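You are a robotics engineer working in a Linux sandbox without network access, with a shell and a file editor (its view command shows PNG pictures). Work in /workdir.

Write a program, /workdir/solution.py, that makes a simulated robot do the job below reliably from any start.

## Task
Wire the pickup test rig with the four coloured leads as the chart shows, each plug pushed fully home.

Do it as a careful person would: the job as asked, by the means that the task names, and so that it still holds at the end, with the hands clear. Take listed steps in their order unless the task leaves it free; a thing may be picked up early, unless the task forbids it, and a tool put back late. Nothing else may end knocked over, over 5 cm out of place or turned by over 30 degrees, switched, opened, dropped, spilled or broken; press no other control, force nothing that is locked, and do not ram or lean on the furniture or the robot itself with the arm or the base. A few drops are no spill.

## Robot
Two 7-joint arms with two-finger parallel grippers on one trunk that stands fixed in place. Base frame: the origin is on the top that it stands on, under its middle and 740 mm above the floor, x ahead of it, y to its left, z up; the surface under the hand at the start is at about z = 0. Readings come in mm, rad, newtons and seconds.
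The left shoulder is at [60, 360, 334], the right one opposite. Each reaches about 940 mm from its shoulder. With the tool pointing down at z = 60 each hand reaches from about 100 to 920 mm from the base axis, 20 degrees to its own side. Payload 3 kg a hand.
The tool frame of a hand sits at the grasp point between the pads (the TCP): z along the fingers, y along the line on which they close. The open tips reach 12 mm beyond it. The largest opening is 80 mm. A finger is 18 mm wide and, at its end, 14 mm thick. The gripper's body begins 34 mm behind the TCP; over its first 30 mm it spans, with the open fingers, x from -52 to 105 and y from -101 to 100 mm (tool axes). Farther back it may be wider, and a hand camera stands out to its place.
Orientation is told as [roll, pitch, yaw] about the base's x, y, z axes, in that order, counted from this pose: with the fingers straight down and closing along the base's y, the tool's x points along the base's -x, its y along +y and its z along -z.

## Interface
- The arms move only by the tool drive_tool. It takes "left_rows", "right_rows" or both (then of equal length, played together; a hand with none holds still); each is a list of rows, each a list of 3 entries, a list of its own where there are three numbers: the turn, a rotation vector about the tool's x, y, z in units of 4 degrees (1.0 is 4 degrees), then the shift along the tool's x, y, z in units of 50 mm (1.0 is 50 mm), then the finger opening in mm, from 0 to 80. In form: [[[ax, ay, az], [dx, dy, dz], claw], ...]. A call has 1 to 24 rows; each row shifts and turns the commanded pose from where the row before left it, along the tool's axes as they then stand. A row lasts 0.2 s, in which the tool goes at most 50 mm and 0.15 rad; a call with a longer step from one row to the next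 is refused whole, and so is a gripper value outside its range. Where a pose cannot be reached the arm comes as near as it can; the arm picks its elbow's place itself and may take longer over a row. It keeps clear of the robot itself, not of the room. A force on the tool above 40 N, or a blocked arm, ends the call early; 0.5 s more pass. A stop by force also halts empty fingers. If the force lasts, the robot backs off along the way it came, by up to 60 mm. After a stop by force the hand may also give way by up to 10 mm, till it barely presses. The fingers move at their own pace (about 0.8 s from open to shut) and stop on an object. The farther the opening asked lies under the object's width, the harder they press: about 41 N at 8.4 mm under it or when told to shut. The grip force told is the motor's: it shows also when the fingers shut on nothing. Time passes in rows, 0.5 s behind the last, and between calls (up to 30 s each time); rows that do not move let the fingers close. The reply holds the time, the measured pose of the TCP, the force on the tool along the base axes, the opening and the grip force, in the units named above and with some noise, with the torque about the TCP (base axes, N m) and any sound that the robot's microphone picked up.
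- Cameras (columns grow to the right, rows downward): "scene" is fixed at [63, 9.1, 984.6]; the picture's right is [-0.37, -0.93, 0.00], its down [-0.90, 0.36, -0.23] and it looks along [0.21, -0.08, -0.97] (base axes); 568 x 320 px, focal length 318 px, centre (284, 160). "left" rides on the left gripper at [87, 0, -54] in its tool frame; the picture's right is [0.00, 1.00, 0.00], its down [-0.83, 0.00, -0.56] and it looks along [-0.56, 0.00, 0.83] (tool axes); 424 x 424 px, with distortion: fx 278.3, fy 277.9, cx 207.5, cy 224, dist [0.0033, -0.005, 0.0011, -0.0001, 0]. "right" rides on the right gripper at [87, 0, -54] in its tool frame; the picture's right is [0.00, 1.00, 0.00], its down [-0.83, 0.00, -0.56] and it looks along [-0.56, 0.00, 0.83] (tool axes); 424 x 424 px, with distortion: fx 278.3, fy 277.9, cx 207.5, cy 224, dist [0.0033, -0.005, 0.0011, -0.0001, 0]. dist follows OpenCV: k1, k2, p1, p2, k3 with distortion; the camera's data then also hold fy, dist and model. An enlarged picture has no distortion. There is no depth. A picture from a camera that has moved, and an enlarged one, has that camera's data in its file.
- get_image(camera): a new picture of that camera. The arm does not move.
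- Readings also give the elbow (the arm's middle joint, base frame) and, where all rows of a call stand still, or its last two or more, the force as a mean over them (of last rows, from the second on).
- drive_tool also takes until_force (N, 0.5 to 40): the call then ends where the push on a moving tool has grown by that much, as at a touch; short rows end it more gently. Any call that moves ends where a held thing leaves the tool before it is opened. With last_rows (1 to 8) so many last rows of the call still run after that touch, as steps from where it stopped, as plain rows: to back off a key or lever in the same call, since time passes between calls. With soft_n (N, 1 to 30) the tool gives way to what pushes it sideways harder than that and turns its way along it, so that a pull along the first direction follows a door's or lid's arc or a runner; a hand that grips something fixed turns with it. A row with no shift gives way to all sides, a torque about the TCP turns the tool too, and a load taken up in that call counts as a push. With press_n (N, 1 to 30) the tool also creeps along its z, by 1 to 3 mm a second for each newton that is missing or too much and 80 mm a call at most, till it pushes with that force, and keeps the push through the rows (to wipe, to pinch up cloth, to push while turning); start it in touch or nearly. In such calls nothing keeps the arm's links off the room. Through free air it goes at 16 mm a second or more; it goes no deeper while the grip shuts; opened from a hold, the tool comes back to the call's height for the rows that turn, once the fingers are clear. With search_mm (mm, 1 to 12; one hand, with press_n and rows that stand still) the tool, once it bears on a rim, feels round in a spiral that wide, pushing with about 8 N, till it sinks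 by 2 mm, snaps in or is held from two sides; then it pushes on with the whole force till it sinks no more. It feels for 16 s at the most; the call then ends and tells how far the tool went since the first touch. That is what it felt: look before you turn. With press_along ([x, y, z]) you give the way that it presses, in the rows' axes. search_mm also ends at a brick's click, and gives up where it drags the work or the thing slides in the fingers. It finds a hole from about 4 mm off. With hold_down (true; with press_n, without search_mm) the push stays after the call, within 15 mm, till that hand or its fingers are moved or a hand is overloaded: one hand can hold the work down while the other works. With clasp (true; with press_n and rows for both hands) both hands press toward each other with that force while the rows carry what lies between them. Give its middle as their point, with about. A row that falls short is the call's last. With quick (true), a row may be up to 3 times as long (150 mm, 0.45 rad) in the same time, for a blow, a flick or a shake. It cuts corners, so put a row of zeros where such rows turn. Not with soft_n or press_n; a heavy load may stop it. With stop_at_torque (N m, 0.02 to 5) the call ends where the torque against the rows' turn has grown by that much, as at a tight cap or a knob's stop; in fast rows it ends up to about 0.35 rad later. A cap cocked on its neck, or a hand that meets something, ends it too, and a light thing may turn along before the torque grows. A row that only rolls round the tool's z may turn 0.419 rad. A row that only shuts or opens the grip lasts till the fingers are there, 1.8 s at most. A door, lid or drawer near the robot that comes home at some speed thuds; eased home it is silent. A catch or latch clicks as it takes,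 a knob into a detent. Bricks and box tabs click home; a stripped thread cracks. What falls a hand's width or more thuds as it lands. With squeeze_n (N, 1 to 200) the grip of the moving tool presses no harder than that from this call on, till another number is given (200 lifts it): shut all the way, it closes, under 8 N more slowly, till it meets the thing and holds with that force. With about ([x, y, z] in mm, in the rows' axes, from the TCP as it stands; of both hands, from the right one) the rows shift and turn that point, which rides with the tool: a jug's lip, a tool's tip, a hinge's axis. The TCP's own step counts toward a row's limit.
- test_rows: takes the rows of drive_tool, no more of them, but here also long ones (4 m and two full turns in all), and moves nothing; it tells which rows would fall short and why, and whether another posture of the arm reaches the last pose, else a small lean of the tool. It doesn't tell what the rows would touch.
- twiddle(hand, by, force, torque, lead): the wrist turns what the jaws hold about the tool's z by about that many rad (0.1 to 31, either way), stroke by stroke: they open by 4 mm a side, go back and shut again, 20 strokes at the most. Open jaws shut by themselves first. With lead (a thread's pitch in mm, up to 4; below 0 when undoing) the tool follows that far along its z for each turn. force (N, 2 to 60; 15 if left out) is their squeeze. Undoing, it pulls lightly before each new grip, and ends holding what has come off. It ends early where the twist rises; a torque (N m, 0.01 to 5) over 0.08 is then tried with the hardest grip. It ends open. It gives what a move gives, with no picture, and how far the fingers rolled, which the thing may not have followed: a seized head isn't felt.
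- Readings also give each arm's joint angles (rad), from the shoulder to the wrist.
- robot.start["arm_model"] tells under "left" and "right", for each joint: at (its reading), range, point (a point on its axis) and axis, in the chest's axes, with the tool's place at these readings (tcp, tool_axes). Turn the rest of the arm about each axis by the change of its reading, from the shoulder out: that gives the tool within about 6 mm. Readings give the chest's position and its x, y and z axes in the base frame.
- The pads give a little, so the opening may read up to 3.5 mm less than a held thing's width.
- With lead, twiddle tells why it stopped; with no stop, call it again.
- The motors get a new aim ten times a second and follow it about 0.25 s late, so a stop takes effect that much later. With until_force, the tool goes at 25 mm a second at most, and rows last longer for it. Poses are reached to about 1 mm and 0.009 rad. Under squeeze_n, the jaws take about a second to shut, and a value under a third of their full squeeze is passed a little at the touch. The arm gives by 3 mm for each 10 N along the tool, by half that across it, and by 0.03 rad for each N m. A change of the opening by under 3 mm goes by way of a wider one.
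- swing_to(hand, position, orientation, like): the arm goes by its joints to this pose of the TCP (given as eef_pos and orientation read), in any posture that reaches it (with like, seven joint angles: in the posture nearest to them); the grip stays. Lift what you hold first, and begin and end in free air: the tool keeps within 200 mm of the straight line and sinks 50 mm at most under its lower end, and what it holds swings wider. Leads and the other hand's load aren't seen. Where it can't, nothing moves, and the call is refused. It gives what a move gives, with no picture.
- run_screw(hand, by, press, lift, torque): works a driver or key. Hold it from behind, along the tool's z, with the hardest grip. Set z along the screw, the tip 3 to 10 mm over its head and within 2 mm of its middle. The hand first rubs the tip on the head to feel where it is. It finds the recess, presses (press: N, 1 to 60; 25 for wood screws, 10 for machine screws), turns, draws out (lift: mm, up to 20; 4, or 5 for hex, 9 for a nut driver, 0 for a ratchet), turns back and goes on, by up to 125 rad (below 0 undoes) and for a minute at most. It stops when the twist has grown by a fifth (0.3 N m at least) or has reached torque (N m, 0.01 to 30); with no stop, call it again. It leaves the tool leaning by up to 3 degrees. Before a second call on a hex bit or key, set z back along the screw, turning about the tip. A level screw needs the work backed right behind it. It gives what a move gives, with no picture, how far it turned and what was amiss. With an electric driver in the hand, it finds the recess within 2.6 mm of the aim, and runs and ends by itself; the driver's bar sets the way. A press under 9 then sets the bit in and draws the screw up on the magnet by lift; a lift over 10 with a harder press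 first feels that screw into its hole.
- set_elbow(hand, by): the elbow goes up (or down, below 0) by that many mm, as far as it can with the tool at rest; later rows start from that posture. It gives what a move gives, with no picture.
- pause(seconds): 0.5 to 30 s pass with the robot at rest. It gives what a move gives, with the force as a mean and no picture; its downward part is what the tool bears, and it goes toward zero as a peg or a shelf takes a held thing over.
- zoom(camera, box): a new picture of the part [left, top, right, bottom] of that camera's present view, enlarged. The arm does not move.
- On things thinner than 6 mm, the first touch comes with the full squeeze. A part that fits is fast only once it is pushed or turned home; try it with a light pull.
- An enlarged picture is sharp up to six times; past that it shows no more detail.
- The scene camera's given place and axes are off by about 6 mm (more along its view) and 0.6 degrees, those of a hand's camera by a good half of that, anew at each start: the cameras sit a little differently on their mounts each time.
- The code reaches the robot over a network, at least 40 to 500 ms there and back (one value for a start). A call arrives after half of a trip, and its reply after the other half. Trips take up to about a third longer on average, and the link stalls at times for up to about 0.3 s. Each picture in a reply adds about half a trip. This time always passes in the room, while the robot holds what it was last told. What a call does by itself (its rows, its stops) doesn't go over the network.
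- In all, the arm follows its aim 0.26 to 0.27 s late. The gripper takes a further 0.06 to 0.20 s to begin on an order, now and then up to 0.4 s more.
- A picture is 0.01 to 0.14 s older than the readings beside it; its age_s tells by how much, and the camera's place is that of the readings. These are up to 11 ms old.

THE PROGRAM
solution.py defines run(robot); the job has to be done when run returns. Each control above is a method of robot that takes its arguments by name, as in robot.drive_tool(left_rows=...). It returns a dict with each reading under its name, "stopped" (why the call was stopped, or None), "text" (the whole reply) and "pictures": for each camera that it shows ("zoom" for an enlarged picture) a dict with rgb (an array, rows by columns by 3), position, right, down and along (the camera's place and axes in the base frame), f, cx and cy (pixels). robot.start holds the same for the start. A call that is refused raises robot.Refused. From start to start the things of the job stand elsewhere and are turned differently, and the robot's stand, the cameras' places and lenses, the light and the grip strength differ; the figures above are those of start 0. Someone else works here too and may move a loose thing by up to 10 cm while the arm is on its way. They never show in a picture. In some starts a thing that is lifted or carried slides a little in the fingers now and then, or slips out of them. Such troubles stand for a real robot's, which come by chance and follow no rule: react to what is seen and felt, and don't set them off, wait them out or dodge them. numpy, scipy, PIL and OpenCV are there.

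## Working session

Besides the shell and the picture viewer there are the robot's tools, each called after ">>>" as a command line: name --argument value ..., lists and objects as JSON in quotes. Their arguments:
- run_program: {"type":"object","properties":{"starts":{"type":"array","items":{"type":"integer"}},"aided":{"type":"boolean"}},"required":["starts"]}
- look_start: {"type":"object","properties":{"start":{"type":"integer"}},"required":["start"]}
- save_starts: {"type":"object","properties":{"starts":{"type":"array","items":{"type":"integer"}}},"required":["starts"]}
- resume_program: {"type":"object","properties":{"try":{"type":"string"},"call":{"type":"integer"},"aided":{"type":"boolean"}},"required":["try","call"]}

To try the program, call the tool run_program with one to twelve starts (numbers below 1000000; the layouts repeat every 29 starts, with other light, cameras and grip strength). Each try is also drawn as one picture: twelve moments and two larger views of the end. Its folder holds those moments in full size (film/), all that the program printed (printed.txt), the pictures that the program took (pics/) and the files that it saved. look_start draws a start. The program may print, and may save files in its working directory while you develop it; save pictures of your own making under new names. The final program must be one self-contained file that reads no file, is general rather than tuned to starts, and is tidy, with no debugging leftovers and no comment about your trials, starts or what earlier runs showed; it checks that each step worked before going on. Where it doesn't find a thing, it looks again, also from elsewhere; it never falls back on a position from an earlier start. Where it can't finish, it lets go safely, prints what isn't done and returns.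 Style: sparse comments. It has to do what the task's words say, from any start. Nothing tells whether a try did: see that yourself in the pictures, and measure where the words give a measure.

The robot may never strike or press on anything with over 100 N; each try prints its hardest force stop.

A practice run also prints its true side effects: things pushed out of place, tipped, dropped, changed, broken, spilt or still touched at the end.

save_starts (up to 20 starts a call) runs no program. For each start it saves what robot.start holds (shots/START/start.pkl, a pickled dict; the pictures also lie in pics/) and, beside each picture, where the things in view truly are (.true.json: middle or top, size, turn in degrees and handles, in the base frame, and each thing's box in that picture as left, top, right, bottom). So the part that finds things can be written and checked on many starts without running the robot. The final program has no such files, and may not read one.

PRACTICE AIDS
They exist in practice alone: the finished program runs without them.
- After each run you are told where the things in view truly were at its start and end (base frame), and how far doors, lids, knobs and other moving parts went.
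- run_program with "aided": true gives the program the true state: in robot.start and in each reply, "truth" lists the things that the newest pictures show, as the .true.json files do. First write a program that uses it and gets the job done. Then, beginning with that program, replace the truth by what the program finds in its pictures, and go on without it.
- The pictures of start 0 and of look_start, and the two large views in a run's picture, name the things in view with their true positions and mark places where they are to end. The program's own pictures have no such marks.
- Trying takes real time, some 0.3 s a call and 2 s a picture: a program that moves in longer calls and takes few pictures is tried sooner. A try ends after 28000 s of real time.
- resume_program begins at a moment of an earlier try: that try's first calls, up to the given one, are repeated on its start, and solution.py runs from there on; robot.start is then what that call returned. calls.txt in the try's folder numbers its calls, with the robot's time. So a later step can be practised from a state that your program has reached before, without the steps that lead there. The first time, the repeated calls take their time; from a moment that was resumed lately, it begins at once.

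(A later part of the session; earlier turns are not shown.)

```bash
cd /workdir && wc -l src/*.py && cat src/h_job.py
```

```text
  103 src/a_geom.py
   86 src/b_view.py
   92 src/c_rig.py
   72 src/d_chart.py
  180 src/d_plug.py
   32 src/d_trace.py
  110 src/e_arm.py
  230 src/f_hand.py
  108 src/g_grasp.py
  517 src/h_job.py
 1530 total


BARREL_TILT, SEAT_DEPTH = 23.0, 28.0
# How a plug may be offered: the giver's lean, yaw and roll, and the side from which the taker comes.
OFFERS = [(15, 60, -15, -1), (15, 60, -30, -1), (15, 30, 0, -1), (15, 30, 15, -1), (60, -60, 30, 1)]


def barrel_pose(plug, holder_axes, way):
    """The tool pose that takes a barrel from behind while another hand holds the shaft."""
    return plug.at(-18), frame(turn(holder_axes[:, 2], way * BARREL_TILT) @ plug.axis, -plug.axis)


def by_barrel(colour):
    """A plug in the frame of a tool that has taken it from behind."""
    axis = turn(Y, -BARREL_TILT) @ Z
    return Plug(colour, 18 * axis, axis)


class Bench:
    """What is known of the rig and the leads, and the ways to find out more."""

    def __init__(self, robot):
        self.bot = Bot(robot)
        self.wiring, self.seated, self.serves = {}, {}, {}
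        self.tried, self.high = set(), {}

    @property
    def rig(self):
        return self.bot.rig

    def view_rig(self, hand, attempt):
        """Finds the rig roughly and takes pictures of its sockets from several sides."""
        side = hand.side
        for x, y in ((400, -60 + 70 * side), (400, -60), (470, -60), (330, -60), (400, -200), (400, 100)):
            hand.go(np.array([x, y, 300.0 + 40 * attempt]), upright(0, 34))
            views = [hand.look()]
            table = level_grid(np.arange(140.0, 320, 2), np.arange(y - 150.0, y + 150, 2), 0)
            hand.camera.grey = np.median(views[0].sample(views[0].rgb, table).reshape(-1, 3), 0)
            self.bot.rig = find_rig(views[0]) or self.rig
            if self.rig:
                break
        else:
            raise Trouble("the rig was not found")
        for along, yaw, pitch, distance in ((-40, 35, 25, 175), (50, -40, -5, 190), (0, -110, 15, 170)):
            target = self.rig.to_base([0, along + (30 + 50 * attempt) * side, SOCKET_Z])
            poses = [hand.aiming(target, distance + more, upright(yaw * side, pitch)) for more in (0, 25, 50)]
            with contextlib.suppress(Trouble):
                hand.go(*min(poses, key=lambda pose: hand.posture(*pose)[0] + pose[0][2] / 15))
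                views.append(hand.look(target, 105))
        hand.park()
        return views + [hand.look(self.rig.to_base([0, along, SOCKET_Z]), 110) for along in (-110, 130)]

    def locate_rig(self):
        views = []
        for attempt in range(3):
            for hand in self.bot.hands:
                with contextlib.suppress(Trouble):
                    views += self.view_rig(hand, attempt)
                hand.park()
            rig = self.rig and calibrate(views, self.rig)
            if rig:
                break
        else:
            raise Trouble("the sockets of the rig were not found")
        self.bot.rig = rig
        for hand in self.bot.hands:
            self.serves[hand] = [k for k in range(len(SOCKET_Y)) if all(
                hand.posture(*self.over(k, by_barrel(None), height))[0] < 4 for height in (115, -SEAT_DEPTH))]

    def learn_wiring(self):
        for hand in (self.bot.right, self.bot.left):
            middle = 0.0
            for back, height, elsewhere in ((30, 360, -140), (30, 360, 140), (10, 390, 0), (60, 340, 0)):
                with contextlib.suppress(Trouble):
                    hand.go(self.rig.to_base([-back, middle, height]), upright(self.rig.yaw, -18))
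                    seen = chart_middle(hand.look(), self.rig)
                    if seen is not None and abs(seen - middle) < 30:
                        halves = chart_points(self.rig, seen + np.array([125, -125]), [150])[0]
                        self.wiring = read_chart(*(chart_labels(hand.look(half, 150), self.rig, seen, side)
                                                   for half, side in zip(halves, (1, -1)))) or {}
                    middle = elsewhere if seen is None else seen
                if self.wiring:
                    return hand.park()
            hand.park()
        raise Trouble("the chart could not be read")

    def home(self, k):
        colour = next(colour for colour, sockets in self.wiring.items() if k in sockets)
        return Plug(colour, self.rig.sockets[k] * [1, 1, 0] + HOME_Z * Z, -Z)

    def over(self, k, held, height):
        """The tool pose that has a held plug upright, with its tip this high over a socket."""
        axes = upright(self.rig.yaw, np.degrees(np.arctan2(-held.axis[0], held.axis[2])))
        return self.rig.sockets[k] + height * Z - axes @ held.at(TIP), axes

    def free(self, colour):
        return [k for k in self.wiring[colour] if k not in self.seated]

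    def anchor(self, colour):
        """Where the cable leaves a seated plug of a lead, or None."""
        return next((plug.at(TAIL) for plug in self.seated.values() if plug.colour == colour), None)

    def givers(self, colour):
        return [hand for hand in self.bot.hands if set(self.free(colour)) & set(self.serves[hand.other])]

    def look_at_socket(self, k):
        """How high the plug in a socket stands as seen from close by, or None."""
        hand, home = self.bot.left if self.rig.sockets[k][1] > -60 else self.bot.right, self.home(k)
        height = None
        for yaw in (0, -100 * hand.side):
            if height is None:
                with contextlib.suppress(Trouble):
                    hand.go(*hand.aiming(home.at(BARREL_REAR), 280, upright(yaw)))
                    height = standing_height(home, [hand.look(home.middle, 50)])
        hand.park()
        return height

    def inspect(self):
        """Looks which of the plugs put in so far are there, and which of those stand too high."""
        self.high = {}
        for box in ([0, 1, 2], [3, 4, 5, 6], [7]):
            if self.tried.intersection(box):
                sockets = self.rig.sockets[box]
                views = [hand.look(sockets.mean(0) + 20 * Z, np.ptp(sockets[:, 1]) / 2 + 40) for hand in self.bot.hands]
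                for k in self.tried.intersection(box):
                    height = standing_height(self.home(k), views)
                    if (height is None) == (k in self.seated) or (height or 0) > 1:
                        height = self.look_at_socket(k)
                    self.seated.pop(k, None)
                    if height is not None:
                        self.seated[k] = self.home(k)
                        if height > 1:
                            self.high[k] = height

    def plugs_in(self, view, colour):
        """Candidates in one view, leaving out the seated plugs and the arms' bases."""
        balls = np.vstack([hand.arm.balls(hand.joints[None])[0, :5] - [0, 0, 0, 15] for hand in self.bot.hands]
                          + [[*plug.at(BARREL_MIDDLE), 16] for plug in self.seated.values()])

        def allowed(points):
            sight = unit(points - view.eye)
            aside = np.linalg.norm(np.cross(sight[:, None], balls[:, :3] - view.eye), axis=-1)
            nearer = sight @ (balls[:, :3] - view.eye).T < np.linalg.norm(points - view.eye, axis=-1, keepdims=True)
            return ~((aside < balls[:, 3]) & nearer).any(1)

        if colour not in view.plugs:
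            view.plugs[colour] = lying_plugs(view, colour, allowed) if self.free(colour) else []
        return view.plugs[colour]

    def neighbours(self, plug, view):
        """The other plugs that a view shows, and the seated ones."""
        found = [other for colour in COLOURS for other in self.plugs_in(view, colour) if other.score > 0.55]
        line = [plug.at(BARREL_MIDDLE), view.at_height(view.project(plug.at(BARREL_MIDDLE)), BARREL_R) - 0.01 * Z]
        found = [other for other in found if segment_distance(other.at(BARREL_MIDDLE), *line) > 11]
        return found + list(self.seated.values())

    def find(self, colour, wide):
        """The loose plugs of a lead in a wide view from each hand, each with its enlarged views."""
        guesses = [place_in_depth(plug, view, wide, self.rig) for view in wide for plug in self.plugs_in(view, colour)]
        found, tried, count = [], list(self.seated.values()), len(self.free(colour))
        for guess in sorted(guesses, key=lambda plug: -plug.score)[:8]:
            sure = sum(plug.score > 0.75 for plug, _ in found)
            if sure < count and not any(guess.same_as(other) for other in tried):
                views = [hand.look(guess.middle, 50) for hand in self.bot.hands]
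                plug = refine_loose(guess, views, self.rig, 2.5)
                known = [other for other, _ in found] + list(self.seated.values())
                if plug.score > 0.5 and abs(plug.axis[2]) < 0.85 and not any(plug.same_as(other) for other in known):
                    found.append((plug, views))
                tried += [guess, plug]
        found.sort(key=lambda item: -item[0].score)
        return [item for item in found[:count] if item[0].score > found[0][0].score - 0.2]


class Job(Bench):
    def __init__(self, robot):
        super().__init__(robot)
        self.misses = []
        self.setbacks = collections.Counter()

    def choose(self, found, wide, alone=False):
        """The best grasp on the plugs found, with that plug's views. Alone, other loose plugs are left out."""
        options = []
        for plug, views in found:
            view = min(wide, key=lambda view: np.linalg.norm((view.eye - plug.middle)[:2]))
            hands = [hand for hand in self.givers(plug.colour)
                     if not any(by is hand and plug.same_as(missed) for by, missed in self.misses)]
            others = list(self.seated.values()) if alone else self.neighbours(plug, view)
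            grasp = plan_grasp(shaft_grips(plug), hands, others, view)
            if grasp and grasp.cost < 8 + 2 * self.setbacks[plug.colour]:
                # The plug that lies nearer to the boxes goes first, so that the easier one is left.
                options.append((grasp.cost + min(self.rig.distance(plug.middle), 90) / 30, grasp, views))
        return min(options, key=lambda option: option[0])[1:] if options else None

    def hover(self, grasp):
        """Brings the fingers over a grip, and straight down for the last part, so as not to sweep through cables."""
        hand = grasp.hand
        tcp, axes = hand.aim
        if np.linalg.norm((tcp - grasp.tcp)[:2]) > 20 or angle_between(axes, grasp.axes) > 20:
            hand.clear_out()
            hand.go(grasp.tcp + max(TRAVEL_Z - grasp.tcp[2], HOVER) * Z, grasp.axes, grasp.joints)
        if hand.claw != grasp.opening:
            hand.set_claw(grasp.opening)
        if hand.aim[0][2] > grasp.tcp[2] + HOVER + 20:
            hand.edge(grasp.tcp + HOVER * Z, grasp.axes)

    def look_again(self, grasp, far_views, grips):
        """Looks at a plug from right above it and plans the grasp anew."""
        hand, plug = grasp.hand, grasp.plug
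        self.hover(grasp)
        view = hand.look(plug.middle, 75)
        if refine(plug, [view], 2 * np.eye(3)[:2], 0.05 * np.cross(Z, plug.axis)).score < 0.4:
            raise Trouble("the plug is not where it was seen")
        plug = refine_loose(plug, [view, view] + far_views, self.rig, 1.5)
        plug = refine(plug, [view], np.eye(3)[:2], 0.03 * np.cross(Z, plug.axis), 4, 1.3)
        grasp = plan_grasp(grips(plug), [hand], self.neighbours(plug, view), view)
        if not grasp:
            raise Trouble("there is no room for the fingers")
        return grasp

    def take(self, grasp):
        hand = grasp.hand
        self.hover(grasp)
        hand.edge(grasp.tcp + 17 * Z, grasp.axes)
        touched = hand.sink(grasp.tcp[2])
        if (touched or hand.force[2] > 2) and not grasp.lengthwise:
            hand.shift(0.8 * Z)
        if hand.pose[0][2] > grasp.tcp[2] + grasp.leeway:
            raise Trouble("the fingers came down on something")
        hand.set_claw(grasp.grip.width - 5 if grasp.lengthwise else 0)
        if not hand.holds(grasp.grip.width):
            hand.set_claw(grasp.opening)
            raise Trouble("the fingers did not close on what they should")

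    def lift(self, hand, colour):
        anchor = self.anchor(colour)
        toward = np.zeros(3) if anchor is None else (anchor - hand.aim[0]) * [1, 1, 0]
        slack = unit(toward) * np.clip(np.linalg.norm(toward) - 230, 0, 80)
        force = min(5 + 2 * self.setbacks[colour], 11)
        if not (hand.rise(130, force=force) and hand.rise(aside=slack, force=force)):
            hand.put_down()
            raise Trouble("the lead is caught")

    def open_spot(self, plug, grasp, view):
        """How far to carry what a grasp holds so that the plug comes to lie where it can be picked up."""
        spots = level_grid(self.rig.origin[0] - np.arange(110.0, 211, 25), np.arange(-275.0, 151, 25), 7).reshape(-1, 3)
        others, anchor = self.neighbours(plug, view), self.anchor(plug.colour)
        ways = (spots - plug.middle) * [1, 1, 0]
        lengths = np.linalg.norm(ways, axis=1)
        around = spots[:, None] + level_grid(*[np.arange(-40.0, 41, 4)] * 2, 0).reshape(-1, 3)
        cost = lengths / 70 + np.maximum(45 - lengths, 0) / 5 + np.maximum(230 - spots[:, 0], 0) / 50
        cost += sum(15 * ramp(view.sample(view.map(colour), around), 0.3, 0.8).mean(1)
                    for colour in COLOURS if colour != plug.colour)
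        cost += sum(np.maximum(55 - other.distance(spots), 0) / 12 for other in others)
        cost += sum(np.maximum(165 - other.distance(spots), 0) / 50 for other in self.seated.values())
        if anchor is not None:
            span = np.linalg.norm(grasp.tcp + ways - anchor, axis=1)
            cost += np.maximum(span + grasp.grip.reach + 90 - CABLE_LENGTH, 0) / 15
        reachable = [k for k in np.argsort(cost)[:20]
                     if grasp.hand.posture(grasp.tcp + ways[k], grasp.axes, grasp.joints)[0] < 12]
        for k in reachable[:10]:
            moved = Plug(plug.colour, spots[k], plug.axis * [1, 1, 0])
            later = plan_grasp(shaft_grips(moved), self.givers(plug.colour), others, view)
            if later and later.cost < 6:
                return ways[k]
        if not reachable:
            raise Trouble("there is no open place within reach")
        return ways[reachable[0]]

    def carry(self, grasp, plug, way):
        hand = grasp.hand
        self.take(grasp)
        # A move away from the boxes leads out from under the seated cables and may stay low.
        low = way[0] < -0.7 * np.linalg.norm(way) and self.rig.to_rig(plug.middle)[0] < -30
        if hand.rise(grasp.tcp[2] + 20 if low else TRAVEL_Z):
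            hand.shift(way, 10, until_force=5)
        hand.sink(grasp.tcp[2] - grasp.plug.middle[2] + BARREL_R + 1)
        hand.set_claw(grasp.opening)

    def relocate(self, plug, close, wide):
        """Moves a plug into the open: by its barrel, else by its cable, traced from it or from its seated mate."""
        view, seated = wide[0], plug in self.seated.values()
        others = self.neighbours(plug, view)
        grasp = plan_grasp(barrel_grips(plug), self.bot.hands, others, view) if close else None
        if grasp and grasp.cost < 12 and self.setbacks[plug.colour] % 3 < 2:
            way = self.open_spot(plug, grasp, view)
            return self.carry(self.look_again(grasp, close, barrel_grips), plug, way)
        path = trace_cable(plug, wide, self.rig, CABLE_LENGTH if seated else 220)
        grasp = plan_grasp(cable_grips(plug.colour, path[:10:-1] if seated else path), self.bot.hands,
                           others + [plug], view)
        if not grasp:
            raise Trouble(f"the {plug.colour} cable cannot be gripped")
        if seated:
            plug = Plug(plug.colour, path[-1], path[-1] - path[-3])
        self.carry(grasp, plug, self.open_spot(plug, grasp, view))

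    def station(self, giver, held, toward):
        """Where to hand a plug over, and from which side: easy for both arms and within the cable's reach."""
        side, options, random = giver.side, [], np.random.default_rng(self.setbacks.total())
        anchor = self.anchor(held.colour)
        for back, y, (lean, yaw, roll, way) in itertools.product((130, 170), range(-200, 101, 50), OFFERS):
            pose = (np.array([self.rig.origin[0] - back, y, 235.0]),
                    turn(Z, yaw * side) @ turn(Y, roll) @ upright(-90 * side, -lean))
            cost = abs(y - toward) / 120 + max(0, 250 - pose[0][0]) / 80
            if anchor is not None:
                span = np.linalg.norm(held.in_base(*pose).at(TAIL - 50) - anchor - 50 * Z)
                cost += (max(0, span - 200) / 35) ** 2
            options.append((cost + random.uniform(0, min(self.setbacks[held.colour], 2)), pose, way * side))
        best, bound = None, np.inf
        for cost, pose, way in sorted(options, key=lambda option: option[0]):
            if cost + 0.4 > bound:
                break
            strain, joints = giver.posture(*pose)
            if cost + strain < bound:
                goal, axes = barrel_pose(held.in_base(*pose), pose[1], way)
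                cost += strain + giver.other.posture(goal - 70 * axes[:, 2], axes, other=joints)[0]
                if cost < bound:
                    best, bound = (pose, way), cost
        if best is None:
            raise Trouble("there is no place to hand the plug over")
        return best

    def hand_over(self, giver, held, toward):
        """The two grips close at right angles, so that together they centre and align the plug."""
        taker = giver.other
        pose, way = self.station(giver, held, toward)
        giver.go(*pose, tether=self.anchor(held.colour))
        if not giver.holds(2 * SHAFT_R):
            raise Trouble("the plug slipped out")
        plug = held.in_base(*giver.pose)
        goal, axes = barrel_pose(plug, giver.pose[1], way)
        taker.go(goal - 70 * axes[:, 2], axes)
        taker.set_claw(38)
        taker.edge(goal - 40 * axes[:, 2], axes)
        taker.shift(40 * axes[:, 2], 5, until_force=8)
        if (goal - taker.pose[0]) @ axes[:, 2] < 5:
            taker.set_claw(0)
        if not taker.holds(2 * BARREL_R):
            taker.set_claw(38)
            taker.shift(-80 * axes[:, 2], 20)
            raise Trouble("the plug was not handed over")
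        held = plug.in_fingers(*taker.pose)
        giver.set_claw(36)
        taker.shift(-80 * axes[:, 2], 20)
        giver.park()
        return held

    def depth(self, hand, held):
        return SOCKET_Z - held.in_base(*hand.pose).at(TIP)[2]

    def push_home(self, hand, held, k, snapped=False):
        """Presses till the plug snaps in, with a new grip if it jams, and lets go."""
        for tries_left in (2, 1, 0):
            snapped |= hand.press(18, 14, soft_n=1)
            hand.set_claw(20)
            if snapped or not tries_left:
                break
            hand.edge(*self.over(k, held, -min(self.depth(hand, held), 18)))
            hand.set_claw(0)
        self.tried.add(k)
        self.seated[k] = self.home(k)
        hand.back_off(35)
        hand.rise(aside=-25 * X)

    def insert(self, hand, held, k):
        hand.go(*self.over(k, held, 115), tether=self.anchor(held.colour))
        if not hand.holds(2 * BARREL_R):
            raise Trouble("the plug slipped out")
        hand.edge(*self.over(k, held, 40))
        hand.edge(*self.over(k, held, 6))
        hand.shift(-20 * Z, 4, until_force=5)
        snapped = self.depth(hand, held) < 7 and hand.press(16, 10, search_mm=7)
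        if self.depth(hand, held) < 7:
            hand.edge(*self.over(k, held, 40))
            raise Trouble("the plug did not find the socket")
        self.push_home(hand, held, k, snapped)

    def reseat(self, k):
        """Takes a plug that stands high in its socket by the barrel and pushes it home."""
        held = by_barrel(self.seated[k].colour)
        tcp, axes = self.over(k, held, max(self.high[k], 5) - SEAT_DEPTH)
        hands = [hand for hand in self.bot.hands if k in self.serves[hand]]
        hand = hands[self.setbacks[k] % len(hands)]
        hand.go(tcp - 35 * axes[:, 2] + 110 * Z, axes)
        hand.set_claw(24)
        hand.edge(tcp - 35 * axes[:, 2], axes)
        hand.shift(35 * axes[:, 2], 5, until_force=8)
        hand.set_claw(0)
        if not hand.holds(2 * BARREL_R):
            hand.set_claw(24)
            hand.back_off(35)
            raise Trouble("the seated plug could not be gripped")
        self.push_home(hand, held, k)

    def wire(self, grasp, views):
        """Puts one plug into a free socket of its lead."""
        giver, colour = grasp.hand, grasp.plug.colour
        try:
            grasp = self.look_again(grasp, views, shaft_grips)
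            self.take(grasp)
        except Trouble:
            self.misses.append((giver, grasp.plug))
            raise
        held = grasp.plug.in_fingers(*giver.pose)
        k = min(set(self.free(colour)) & set(self.serves[giver.other]),
                key=lambda k: abs(self.rig.sockets[k][1] - grasp.plug.at(TAIL - 60)[1]))
        self.lift(giver, colour)
        held = self.hand_over(giver, held, (grasp.tcp[1] + self.rig.sockets[k][1]) / 2)
        self.insert(giver.other, held, k)

    def fetch(self, colour, found):
        """Looks for a lead from elsewhere; takes a plug if that shows a way, else moves one into the open."""
        if found:
            x, y = self.rig.origin[0] - 110, np.mean([plug.middle[1] for plug, _ in found])
        else:
            places = [(-110, self.rig.sockets[self.wiring[colour], 1].mean()), (-50, -330), (-180, -60), (-50, 150)]
            ahead, y = places[self.setbacks[colour] % len(places)]
            x = self.rig.origin[0] + ahead
        hand = self.bot.left if y > -60 else self.bot.right
        hand.go(np.array([max(x + 30, 280), np.clip(y, -260, 200), 330]), upright(0, 20))
        wide = [hand.look(np.array([x, y, 0]), 260), hand.other.look()]
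        found = self.find(colour, wide) or found
        mates = [plug for plug in self.seated.values() if plug.colour == colour]
        if not found and not (mates and self.setbacks[colour] > 1):
            raise Trouble(f"no {colour} plug was found")
        plug, close = found[self.setbacks[colour] % len(found)] if found else (mates[0], None)
        target, radius = (plug.at(TAIL - 40), 170) if found else (plug.middle - 60 * X, 230)
        views = [hand.look(target, radius), hand.other.look(target, radius)]
        hand.park()
        choice = self.choose(found, wide[:1])
        if choice:
            return self.wire(*choice)
        self.misses.clear()
        self.relocate(plug, close, views + [hand.look(target, radius)])
        self.setbacks[colour] += 1

    def step(self, leads):
        """Works on the first of the leads that no other loose plug is in the way of."""
        wide = [hand.look(self.rig.to_base([-140, 40 * hand.side, 0]), 230) for hand in self.bot.hands]
        try:
            for colour in leads:
                found = self.find(colour, wide)
                choice = self.choose(found, wide)
                if choice or not self.choose(found, wide, alone=True):
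                    break
            if choice:
                self.wire(*choice)
            else:
                self.fetch(colour, found)
        except Trouble:
            self.setbacks[colour] += 1
        self.recover(colour)

    def lay_down(self, hand, colour):
        if hand.rise():
            tcp, anchor = hand.aim[0], self.anchor(colour)
            poses = [(np.array([self.rig.origin[0] - back, y, 60.0]), upright(yaw, -25 * hand.holds(2 * BARREL_R)))
                     for back in (130, 170) for y in (-170, -90, -10, 70) for yaw in range(-135, 181, 45)]
            near = tcp if anchor is None else anchor
            spot, axes = min(poses, key=lambda pose: hand.posture(*pose)[0] + np.linalg.norm(pose[0] - near) / 100)
            hand.go(spot * [1, 1, 0] + TRAVEL_Z * Z, axes, hand.posture(spot, axes)[1], anchor)
        hand.put_down()

    def recover(self, colour=None):
        """Lays down what the hands hold and parks them."""
        for attempt in range(5):
            with contextlib.suppress(Trouble):
                for hand in sorted(self.bot.hands, key=lambda hand: hand.loaded):
                    if attempt and not hand.parked:
                        hand.aim = hand.pose
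                        hand.shift(40 * unit(Z + hand.side * Y - hand.aim[1][:, 2]), 10, until_force=8)
                    if hand.loaded and attempt < 3:
                        self.lay_down(hand, colour)
                    elif hand.loaded:
                        hand.put_down()
                    hand.park()
                return
        raise Trouble("the arms could not get clear")

    def run(self):
        for hand in self.bot.hands:
            hand.claw = 80.0
            hand.shift(np.array([-20, 0, max(10, 380 - hand.pose[0][2])]), 45)
            hand.park()
        self.locate_rig()
        self.learn_wiring()
        for _ in range(50):
            high = [k for k in self.high if self.setbacks[k] < 3]
            leads = [colour for colour in COLOURS if self.free(colour) and self.setbacks[colour] < 10]
            if high:
                with contextlib.suppress(Trouble):
                    self.reseat(high[0])
                self.setbacks[high[0]] += 1
                self.recover()
            elif leads:
                self.step(sorted(leads, key=lambda colour: self.setbacks[colour] // 4))
            else:
                break
            self.inspect()

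    def report(self):
        missing = [f"the {colour} plug in {SOCKET_NAMES[k]}" for colour, sockets in self.wiring.items()
                   for k in sockets if k not in self.seated or k in self.high]
        if not self.wiring:
            print("Not done: no lead is wired.")
        else:
            print(f"Not done: {', '.join(missing)}." if missing else "All plugs are home.")


def run(robot):
    job = Job(robot)
    try:
        job.run()
    except Trouble as trouble:
        print(f"Stopped: {trouble}.")
        with contextlib.suppress(Trouble):
            job.recover()
    job.report()
```

```bash
cd /workdir && cat src/a_geom.py src/e_arm.py src/f_hand.py
```

```text
"""Wires the pickup test rig as its chart shows.

One hand lifts a plug by its shaft, the other takes it by the barrel and pushes it into the socket.
Lengths are in mm, in the base frame unless said otherwise.
"""
import collections
import contextlib
import functools
import heapq
import itertools

import cv2
import numpy as np
from PIL import Image, ImageDraw, ImageFont
from scipy.optimize import least_squares, linear_sum_assignment
from scipy.spatial.transform import Rotation

X, Y, Z = np.eye(3)
DOWN = np.diag([-1.0, 1.0, -1.0])

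# The plug along its axis, counted from its middle toward the tip.
TIP, BARREL_FRONT, BARREL_REAR, TAIL = 36.0, 8.0, -26.0, -36.0
BARREL_MIDDLE, BARREL_R, SHAFT_R, RELIEF_R, CABLE_R = -9.0, 7.0, 3.2, 4.3, 2.2
CABLE_LENGTH, CABLE_STEP = 400.0, 6.0
COLOURS = ["white", "yellow", "red", "blue"]

# The rig in its own frame: x away from the robot, y along the row of sockets.
SOCKET_NAMES = ["NECK pickup", "MIDDLE pickup", "BRIDGE pickup", "selector IN A", "selector IN B", "selector IN C",
                "selector OUT", "meter IN"]
SOCKET_Z, HOME_Z = 43.0, 51.0
SOCKET_Y = np.array([220.0, 160, 100, 3, -39, -81, -123, -220])
RIG_BOXES = np.array([
    [[-31, 54, 0], [101, 266, 44]], [[-35, -146, 0], [76, 21, 44]], [[-35, -266, 0], [74, -177, 44]],
    [[22, 58, 0], [96, 262, 58]], [[35, -127, 0], [65, -97, 64]]], float)
CHART_FOOT, CHART_TOP = 85.0, 285.0


class Trouble(Exception):
    """A step did not work out."""


class Refusal(Trouble):
    """The robot would not make a move."""


def unit(v):
    v = np.asarray(v, float)
    return v / (np.linalg.norm(v, axis=-1, keepdims=True) + 1e-12)


def spin(vector):
    return Rotation.from_rotvec(vector).as_matrix()


def turn(axis, degrees):
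    return cv2.Rodrigues(unit(axis) * np.radians(degrees))[0]


def frame(z, x):
    z = unit(z)
    x = unit(x - z * (x @ z))
    return np.column_stack([x, np.cross(z, x), z])


def upright(yaw=0.0, pitch=0.0):
    """Tool axes with the fingers down; a positive pitch points them toward the camera's side."""
    return turn(Z, yaw) @ turn(Y, pitch) @ DOWN


def angle_between(a, b):
    return np.degrees(np.linalg.norm(Rotation.from_matrix(a.T @ b).as_rotvec()))


def box_distance(points, boxes):
    gap = np.maximum(boxes[:, 0] - points[..., None, :], points[..., None, :] - boxes[:, 1])
    return (np.linalg.norm(np.maximum(gap, 0), axis=-1) + np.minimum(gap.max(-1), 0)).min(-1)


def segment_distance(points, a, b):
    t = np.clip((points - a) @ (b - a) / ((b - a) @ (b - a)), 0, 1)
    return np.linalg.norm(points - a - t[..., None] * (b - a), axis=-1)


def hand_boxes(gap):
    """The hand in its tool frame; the first six boxes are the fingers."""
    g = gap / 2
    finger = [[[-9, g, -7], [9, g + 14, 11.8]], [[-10, g + 5, -20], [10, g + 20, -7]],
              [[-11, g + 9, -36], [11, g + 26, -20]]]
    other = [[[a[0], -b[1], a[2]], [b[0], -a[1], b[2]]] for a, b in finger]
    body = [[[-23, -101, -105], [23, 101, -35]], [[-52, -17, -88], [-23, 17, -43]],
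            [[76, -14, -86], [112, 14, -49]], [[23, -10, -100], [90, 10, -72]], [[-44, -44, -260], [44, 44, -105]]]
    return np.array(finger + other + body, float)


def surface_points(boxes, step=8.0):
    points = []
    for low, high in boxes:
        axes = [np.linspace(a, b, int(np.ceil((b - a) / step)) + 1) for a, b in zip(low, high)]
        grid = np.stack(np.meshgrid(*axes), -1).reshape(-1, 3)
        points.append(grid[((grid == low) | (grid == high)).any(1)])
    return np.vstack(points)




ROOM_Y = 522.0
HAND_BALLS = 15
POST = np.array([[10, 0, z, 28] for z in range(100, 900, 40)] + [[10, 0, 10, 55], [45, 0, 75, 38]], float)


def apply(matrices, vectors):
    return (matrices @ vectors[..., None])[..., 0]


def angle_about(axis, u, v):
    return np.arctan2(np.cross(u, v) @ axis, (u * v).sum(-1) - (u @ axis) * (v @ axis))


def two_turns(first, second, u, v, sign):
    """The angles about two perpendicular axes, the second one turned first, that take u to v."""
    a, b = v @ first, u @ second
    rest = (u * u).sum(-1) - a ** 2 - b ** 2
    middle = np.column_stack([a, b, sign * np.sqrt(np.where(rest < 0, np.nan, rest))])
    middle = middle @ [first, second, np.cross(first, second)]
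    return angle_about(first, middle, v), angle_about(second, u, middle)


def ball_gaps(these, those):
    apart = np.linalg.norm(these[..., None, :3] - those[..., None, :, :3], axis=-1)
    return (apart - these[..., None, 3] - those[..., None, :, 3]).min((-1, -2))


class Arm:
    """Where the joints put the links, and which joint angles give a pose of the tool."""

    def __init__(self, reading, name):
        model, chest = reading["arm_model"][name], np.array(reading["chest axes"])
        self.zero = np.array(model["at"])
        self.low, self.high = np.array(model["range"]).T
        self.points, self.tcp = (reading["chest position"] + np.array(model[k]) @ chest for k in ("point", "tcp"))
        self.axes, self.tool = unit(np.array(model["axis"]) @ chest), (np.array(model["tool_axes"]) @ chest).T

    def turned(self, joint, angles):
        cross, angles = np.cross(np.eye(3), self.axes[joint]), angles[:, None, None]
        return np.eye(3) + np.sin(angles) * cross + (1 - np.cos(angles)) * (cross @ cross)

    def chain(self, q):
        """Joint points, joint axes, TCP and tool axes for rows of joint angles."""
        rotation, origin = np.tile(np.eye(3), (len(q), 1, 1)), np.zeros((len(q), 3))
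        points, axes = [], []
        for joint, angles in enumerate((q - self.zero).T):
            points.append(origin + rotation @ self.points[joint])
            axes.append(rotation @ self.axes[joint])
            rotation = rotation @ self.turned(joint, angles)
            origin = points[-1] - rotation @ self.points[joint]
        return points, axes, origin + rotation @ self.tcp, rotation @ self.tool

    def postures(self, tcp, tool):
        """The elbow-up postures for a pose, one for each small step of the last joint."""
        shoulder, elbow, wrist, flange = self.points[[0, 3, 4, 6]]
        t7 = np.linspace(self.low[6], self.high[6], 160) - self.zero[6]
        whole = tool @ self.tool.T
        r6 = whole @ self.turned(6, -t7)
        reach = shoulder - tcp - whole @ (flange - self.tcp) - r6 @ (wrist - flange)
        fore, upper = wrist - elbow, shoulder - elbow
        cosine = (fore @ fore + upper @ upper - (reach ** 2).sum(1)) / (2 * np.sqrt((fore @ fore) * (upper @ upper)))
        bend = angle_about(self.axes[3], fore, upper)
        t4 = bend - np.sign(bend) * np.arccos(np.where(abs(cosine) > 1, np.nan, cosine))
        found = []
        for wrist_sign, shoulder_sign in itertools.product((1, -1), repeat=2):
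            t5, t6 = two_turns(*self.axes[4:6], apply(r6.transpose(0, 2, 1), reach),
                               self.turned(3, -t4) @ upper - fore, wrist_sign)
            r3 = r6 @ self.turned(5, -t6) @ self.turned(4, -t5) @ self.turned(3, -t4)
            t1, t2 = two_turns(*self.axes[:2], np.tile(self.axes[2], (len(t7), 1)), r3 @ self.axes[2], shoulder_sign)
            t3 = angle_about(self.axes[2], self.axes[3], self.turned(1, -t2) @ self.turned(0, -t1) @ r3 @ self.axes[3])
            found.append(np.column_stack([t1, t2, t3, t4, t5, t6, t7]))
        q = np.vstack(found) + self.zero
        # With the upper arm upright, the first and third joints stand in for each other.
        erect = (abs(q[:, 1]) < 0.15) & (abs(q[:, 1] * np.sin(q[:, 2])) < 0.03)
        q[erect, :3] = np.column_stack([q[:, 0] + q[:, 2], q[:, 1] * np.cos(q[:, 2]), 0 * q[:, 2]])[erect]
        q = (q - self.low) % (2 * np.pi) + self.low
        return q[((q > self.low + 0.05) & (q < self.high - 0.05)).all(1) & (abs(q[:, 2]) < 1.3)]

    def strain(self, q):
        """A cost for postures with the elbow or forearm twisted, the wrist straight or a joint near its end."""
        ends = np.maximum(0.3 - np.minimum(q - self.low, self.high - q), 0)
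        return (2 * q[:, 2] ** 2 + 0.5 * q[:, 4] ** 2 + 60 * (ends ** 2).sum(1)
                + 6 * np.maximum(0.5 - q[:, 5], 0) ** 2)

    def balls(self, q):
        """The arm as balls (x, y, z, radius): eight from the base to the upper arm, seven on to the wrist, the hand."""
        p, axis, tcp, tool = self.chain(q)
        balls = [(p[0] * [1, 1, 0.1] - 35 * X, 115), (p[0] * [1, 1, 0.35], 88), (p[0] * [1, 1, 0.65], 82)]
        balls += [(p[0] + d * axis[1], 62) for d in (-68, 68)] + [(p[0] + t * (p[2] - p[0]), 62) for t in (.3, .6, .85)]
        forearm = axis[4] * np.sign(((p[3] - p[4]) * axis[4]).sum(1, keepdims=True))
        balls += [(p[3] + d * axis[3], 58) for d in (-55, 55)] + [(p[4] + d * forearm, 62) for d in (300, 200, 100)]
        balls += [(p[4] + d * axis[5], 55) for d in (-50, 50)]
        balls += [(tcp + tool @ place, r) for place, r in (
            ([0, 0, -207], 55), ([0, 0, -140], 48), ([0, -72, -66], 34), ([0, 72, -66], 34), ([-15, 0, -66], 38),
            ([94, 0, -67], 22), ([0, 0, -10], 24))]
        return np.stack([np.column_stack([place, np.full(len(q), r)]) for place, r in balls], 1)

    def clearance(self, q, others, rig):
        """The least gap to the room, to the arm's own upper parts and to other balls."""
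        balls = self.balls(q)
        places, radii = balls[:, 8:, :3], balls[:, 8:, 3]
        room = np.minimum(ROOM_Y - abs(places[..., 1]), places[..., 2] + 25)
        if rig:
            room = np.minimum(room, rig.distance(places) + 25)
            back = (CHART_FOOT - rig.to_rig(places)[..., 0]) * 0.85 + places[..., 2] * 0.52
            room = np.minimum(room, np.maximum(back, places[..., 2] - CHART_TOP))
        return np.min([(room - radii).min(1), ball_gaps(balls[:, HAND_BALLS:], balls[:, :8]),
                       ball_gaps(balls[:, 5:], others)], 0)


TRAVEL_Z = 205.0


def keeps_near_line(tcps):
    """Whether a path is one that the robot accepts for a single swing."""
    ends = tcps[0], tcps[-1] + 1e-3
    return segment_distance(tcps, *ends).max() < 165 and tcps[:, 2].min() > min(end[2] for end in ends) - 30


class Hand:
    def __init__(self, bot, name, side):
        self.bot, self.name, self.side = bot, name, side
        self.claw = float(np.clip(self.gap, 0, 80))
        self.aim = self.pose
        self.arm = Arm(bot.reading, name)
        self.camera = Camera(bot.reading["pictures"][name], *self.pose)
        self.parking = np.array([420.0, 330 * side, 500]), upright(-110 * side)

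    @property
    def pose(self):
        tcp, angles = (self.bot.reading[f"{self.name}_{key}"] for key in ("eef_pos", "orientation"))
        return np.array(tcp, float), Rotation.from_euler("xyz", angles).as_matrix() @ DOWN

    @property
    def joints(self):
        return np.array(self.bot.reading[f"{self.name}_joint angles"])

    @property
    def gap(self):
        return self.bot.reading[f"{self.name}_finger_gap"]

    @property
    def force(self):
        return np.array(self.bot.reading[f"{self.name}_force"])

    @property
    def loaded(self):
        return self.gap > self.claw + 1.5

    @property
    def parked(self):
        return np.linalg.norm(self.pose[0] - self.parking[0]) < 5

    @property
    def other(self):
        return self.bot.right if self is self.bot.left else self.bot.left

    def clearance(self, q, other=None):
        balls = self.other.arm.balls((self.other.joints if other is None else other)[None])[0]
        balls[HAND_BALLS:, 3] += 12
        return self.arm.clearance(q, np.vstack([balls, POST]), self.bot.rig)

    def posture(self, tcp, axes, near=None, other=None):
        """The cost of the easiest free posture for a pose, and its joint angles."""
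        q = self.arm.postures(tcp, axes)
        if not len(q):
            return np.inf, None
        cost = self.arm.strain(q) + (0 if near is None else 4 * ((q - near) ** 2).sum(1))
        best = np.argsort(cost)[:60:3]
        gap = self.clearance(q[best], other)
        cost = cost[best] + np.where(gap > 2, (np.maximum(18 - gap, 0) / 10) ** 2, np.inf)
        return (cost.min(), q[best][cost.argmin()]) if cost.min() < np.inf else (np.inf, None)

    def route(self, goal, tether, attempt):
        """A posture to pass on the way to another one; at the first attempt None if the straight way is free."""
        start, random = self.joints, np.random.default_rng(attempt)
        ends = np.array([start, goal])
        margins = np.minimum(22, (self.clearance(ends) - 3 + np.outer(np.arange(20), [3, 0]) +
                                  np.outer(np.arange(20)[::-1], [0, 3])).min(1))
        tcps = self.arm.chain(ends)[2]
        floor = min(tcps[:, 2].min() - 12, 290)
        leash = np.inf if tether is None else max(np.linalg.norm(tcps - tether, axis=1).max() + 15, 250)
        for spread in np.r_[0.1 * max(attempt - 1, 0), np.linspace(0.1, 0.7, 200)]:
            via = np.clip((start + goal) / 2 + spread * random.normal(size=7), self.arm.low + 0.1, self.arm.high - 0.1)
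            path = np.vstack([np.linspace(start, via, 10), np.linspace(via, goal, 10)])
            tcps = self.arm.chain(path)[2]
            held_back = tether is not None and np.linalg.norm(tcps - tether, axis=1).max() > leash
            if tcps[:, 2].min() > floor and not held_back and (self.clearance(path) > margins).all():
                if not spread and not attempt and keeps_near_line(tcps):
                    return None
                if keeps_near_line(tcps[:10]) and keeps_near_line(tcps[10:]):
                    return via
        raise Trouble(f"the {self.name} arm has no free way")

    def swing(self, tcp, axes, like):
        angles = Rotation.from_matrix(axes @ DOWN).as_euler("xyz")
        reply = self.bot.call("swing_to", hand=self.name, position=tcp.tolist(), orientation=angles.tolist(),
                              like=like.tolist())
        self.arrive(reply, (tcp, axes))

    def arrive(self, reply, goal):
        tcp, axes = self.aim = self.pose
        if reply["stopped"]:
            raise Trouble(f"the {self.name} hand was stopped: {reply['stopped']}")
        if np.linalg.norm(tcp - goal[0]) > 9 or angle_between(axes, goal[1]) > 3:
            raise Trouble(f"the {self.name} hand fell short")
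        self.aim = goal

    def go(self, tcp, axes, near=None, tether=None):
        """A move through free air, by the joints."""
        _, goal = self.posture(tcp, axes, near)
        if goal is None:
            raise Trouble(f"the {self.name} arm cannot reach {tcp.round()}")
        for attempt in range(5):
            via = self.route(goal, tether, attempt)
            with contextlib.suppress(Refusal):
                if via is not None:
                    self.swing(*(v[0] for v in self.arm.chain(via[None])[2:]), via)
                return self.swing(tcp, axes, goal)
        raise Trouble(f"the {self.name} arm found no way")

    def edge(self, tcp, axes):
        """A short and exact move in the present posture."""
        try:
            self.swing(tcp, axes, self.joints)
        except Refusal:
            self.shift(tcp - self.aim[0], 15)

    def back_off(self, distance):
        tcp, axes = self.pose
        self.edge(tcp - distance * axes[:, 2], axes)

    def sink(self, height):
        """Goes down to a height, on through cables that give way; tells whether it ended on something firm."""
        for _ in range(3):
            before = self.aim[0][2]
            if not self.shift((height - before) * Z, 4, until_force=4):
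                return False
            if self.pose[0][2] > before - 2.5 or self.pose[0][2] < height + 1:
                break
        return True

    def rise(self, height=TRAVEL_Z, aside=np.zeros(3), force=5):
        """Goes up, by default till the fingers clear the seated leads; tells whether nothing held the hand back."""
        goal = self.aim[0] * [1, 1, 0] + aside + height * Z
        for _ in range(2):
            if self.aim[0][2] > height - 5 or not self.shift(goal - self.aim[0], 12, until_force=force):
                return True
            if self.force[2] < -0.6 * force:
                break
        return False

    def clear_out(self):
        """Rises with empty fingers; where a cable has caught the hand, it sidles out from under it."""
        for way in (-X, Y * self.side - X, -Y * self.side, Y * self.side):
            if self.rise():
                return
            if self.aim[0][2] > 110:
                self.shift(-30 * Z, 10, until_force=5)
                self.set_claw(50)
            self.shift(40 * unit(way), 10, until_force=5)
        self.rise(force=25)

    def park(self):
        if not self.parked:
            self.clear_out()
            self.go(*self.parking)
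        if self.claw < 80:
            self.set_claw(80)

    def still(self, count=1):
        return [[[0, 0, 0], [0, 0, 0], self.claw]] * count

    def drive(self, rows, **options):
        return self.bot.call("drive_tool", **{f"{self.name}_rows": rows}, **options)

    def shift(self, by, step=30.0, until_force=None):
        """A straight move; tells whether a touch ended it."""
        tcp, axes = self.aim
        count = int(np.clip(np.ceil(np.linalg.norm(by) / step), 1, 24))
        rows = [[[0, 0, 0], (by @ axes / 50 / count).tolist(), self.claw]] * count
        reply = self.drive(rows, **({"until_force": until_force} if until_force else {}))
        if until_force and reply["stopped"]:
            self.aim = self.pose
            return True
        self.arrive(reply, (tcp + by, axes))
        return False

    def press(self, force, rows, **options):
        """Pushes straight down; tells whether something was heard to snap in."""
        reply = self.drive(self.still(rows), press_n=force, press_along=(-Z @ self.pose[1]).tolist(), **options)
        self.aim = self.pose
        return "snap" in reply["text"]

    def set_claw(self, gap):
        self.claw = float(gap)
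        self.drive(self.still())

    def holds(self, width):
        return width - 3.4 < self.gap < width + 1

    def put_down(self):
        """Lowers the hand till it or its load touches, and lets go."""
        if self.aim[0][2] > 110:
            self.shift((100 - self.aim[0][2]) * Z, 12, until_force=8)
        self.sink(14)
        self.set_claw(self.gap + 10)

    def look(self, at=None, radius=0.0):
        """A picture from the hand at rest, enlarged around a point if one is given."""
        camera, (tcp, axes) = self.camera, self.pose
        half = camera.size.min() / 2
        middle = camera.size / 2
        if at is not None:
            d = ((at - tcp) @ axes - camera.place) @ camera.axes
            half = np.clip(camera.f * radius * np.linalg.norm(d) / d[2] ** 2, half / 6, half)
            middle = np.clip(camera.centre + camera.f * d[:2] / d[2], half, camera.size - half)
        box = [int(round(v)) for v in (*(middle - half), *(middle + half))]
        picture = self.bot.robot.zoom(camera=self.name, box=box)["pictures"]["zoom"]
        return View(picture, camera, [(*hand.pose, hand.gap) for hand in (self, self.other)])

    def aiming(self, target, distance, axes):
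        """The pose from which the camera looks straight at a point."""
        return target - axes @ (distance * self.camera.axes[:, 2] + self.camera.place), axes


class Bot:
    def __init__(self, robot):
        self.robot, self.reading, self.rig = robot, robot.start, None
        self.left, self.right = Hand(self, "left", 1), Hand(self, "right", -1)
        self.hands = [self.left, self.right]

    def call(self, tool, **arguments):
        try:
            self.reading = getattr(self.robot, tool)(**arguments)
        except self.robot.Refused as refusal:
            raise Refusal(f"{tool} was refused: {refusal}") from None
        return self.reading
```

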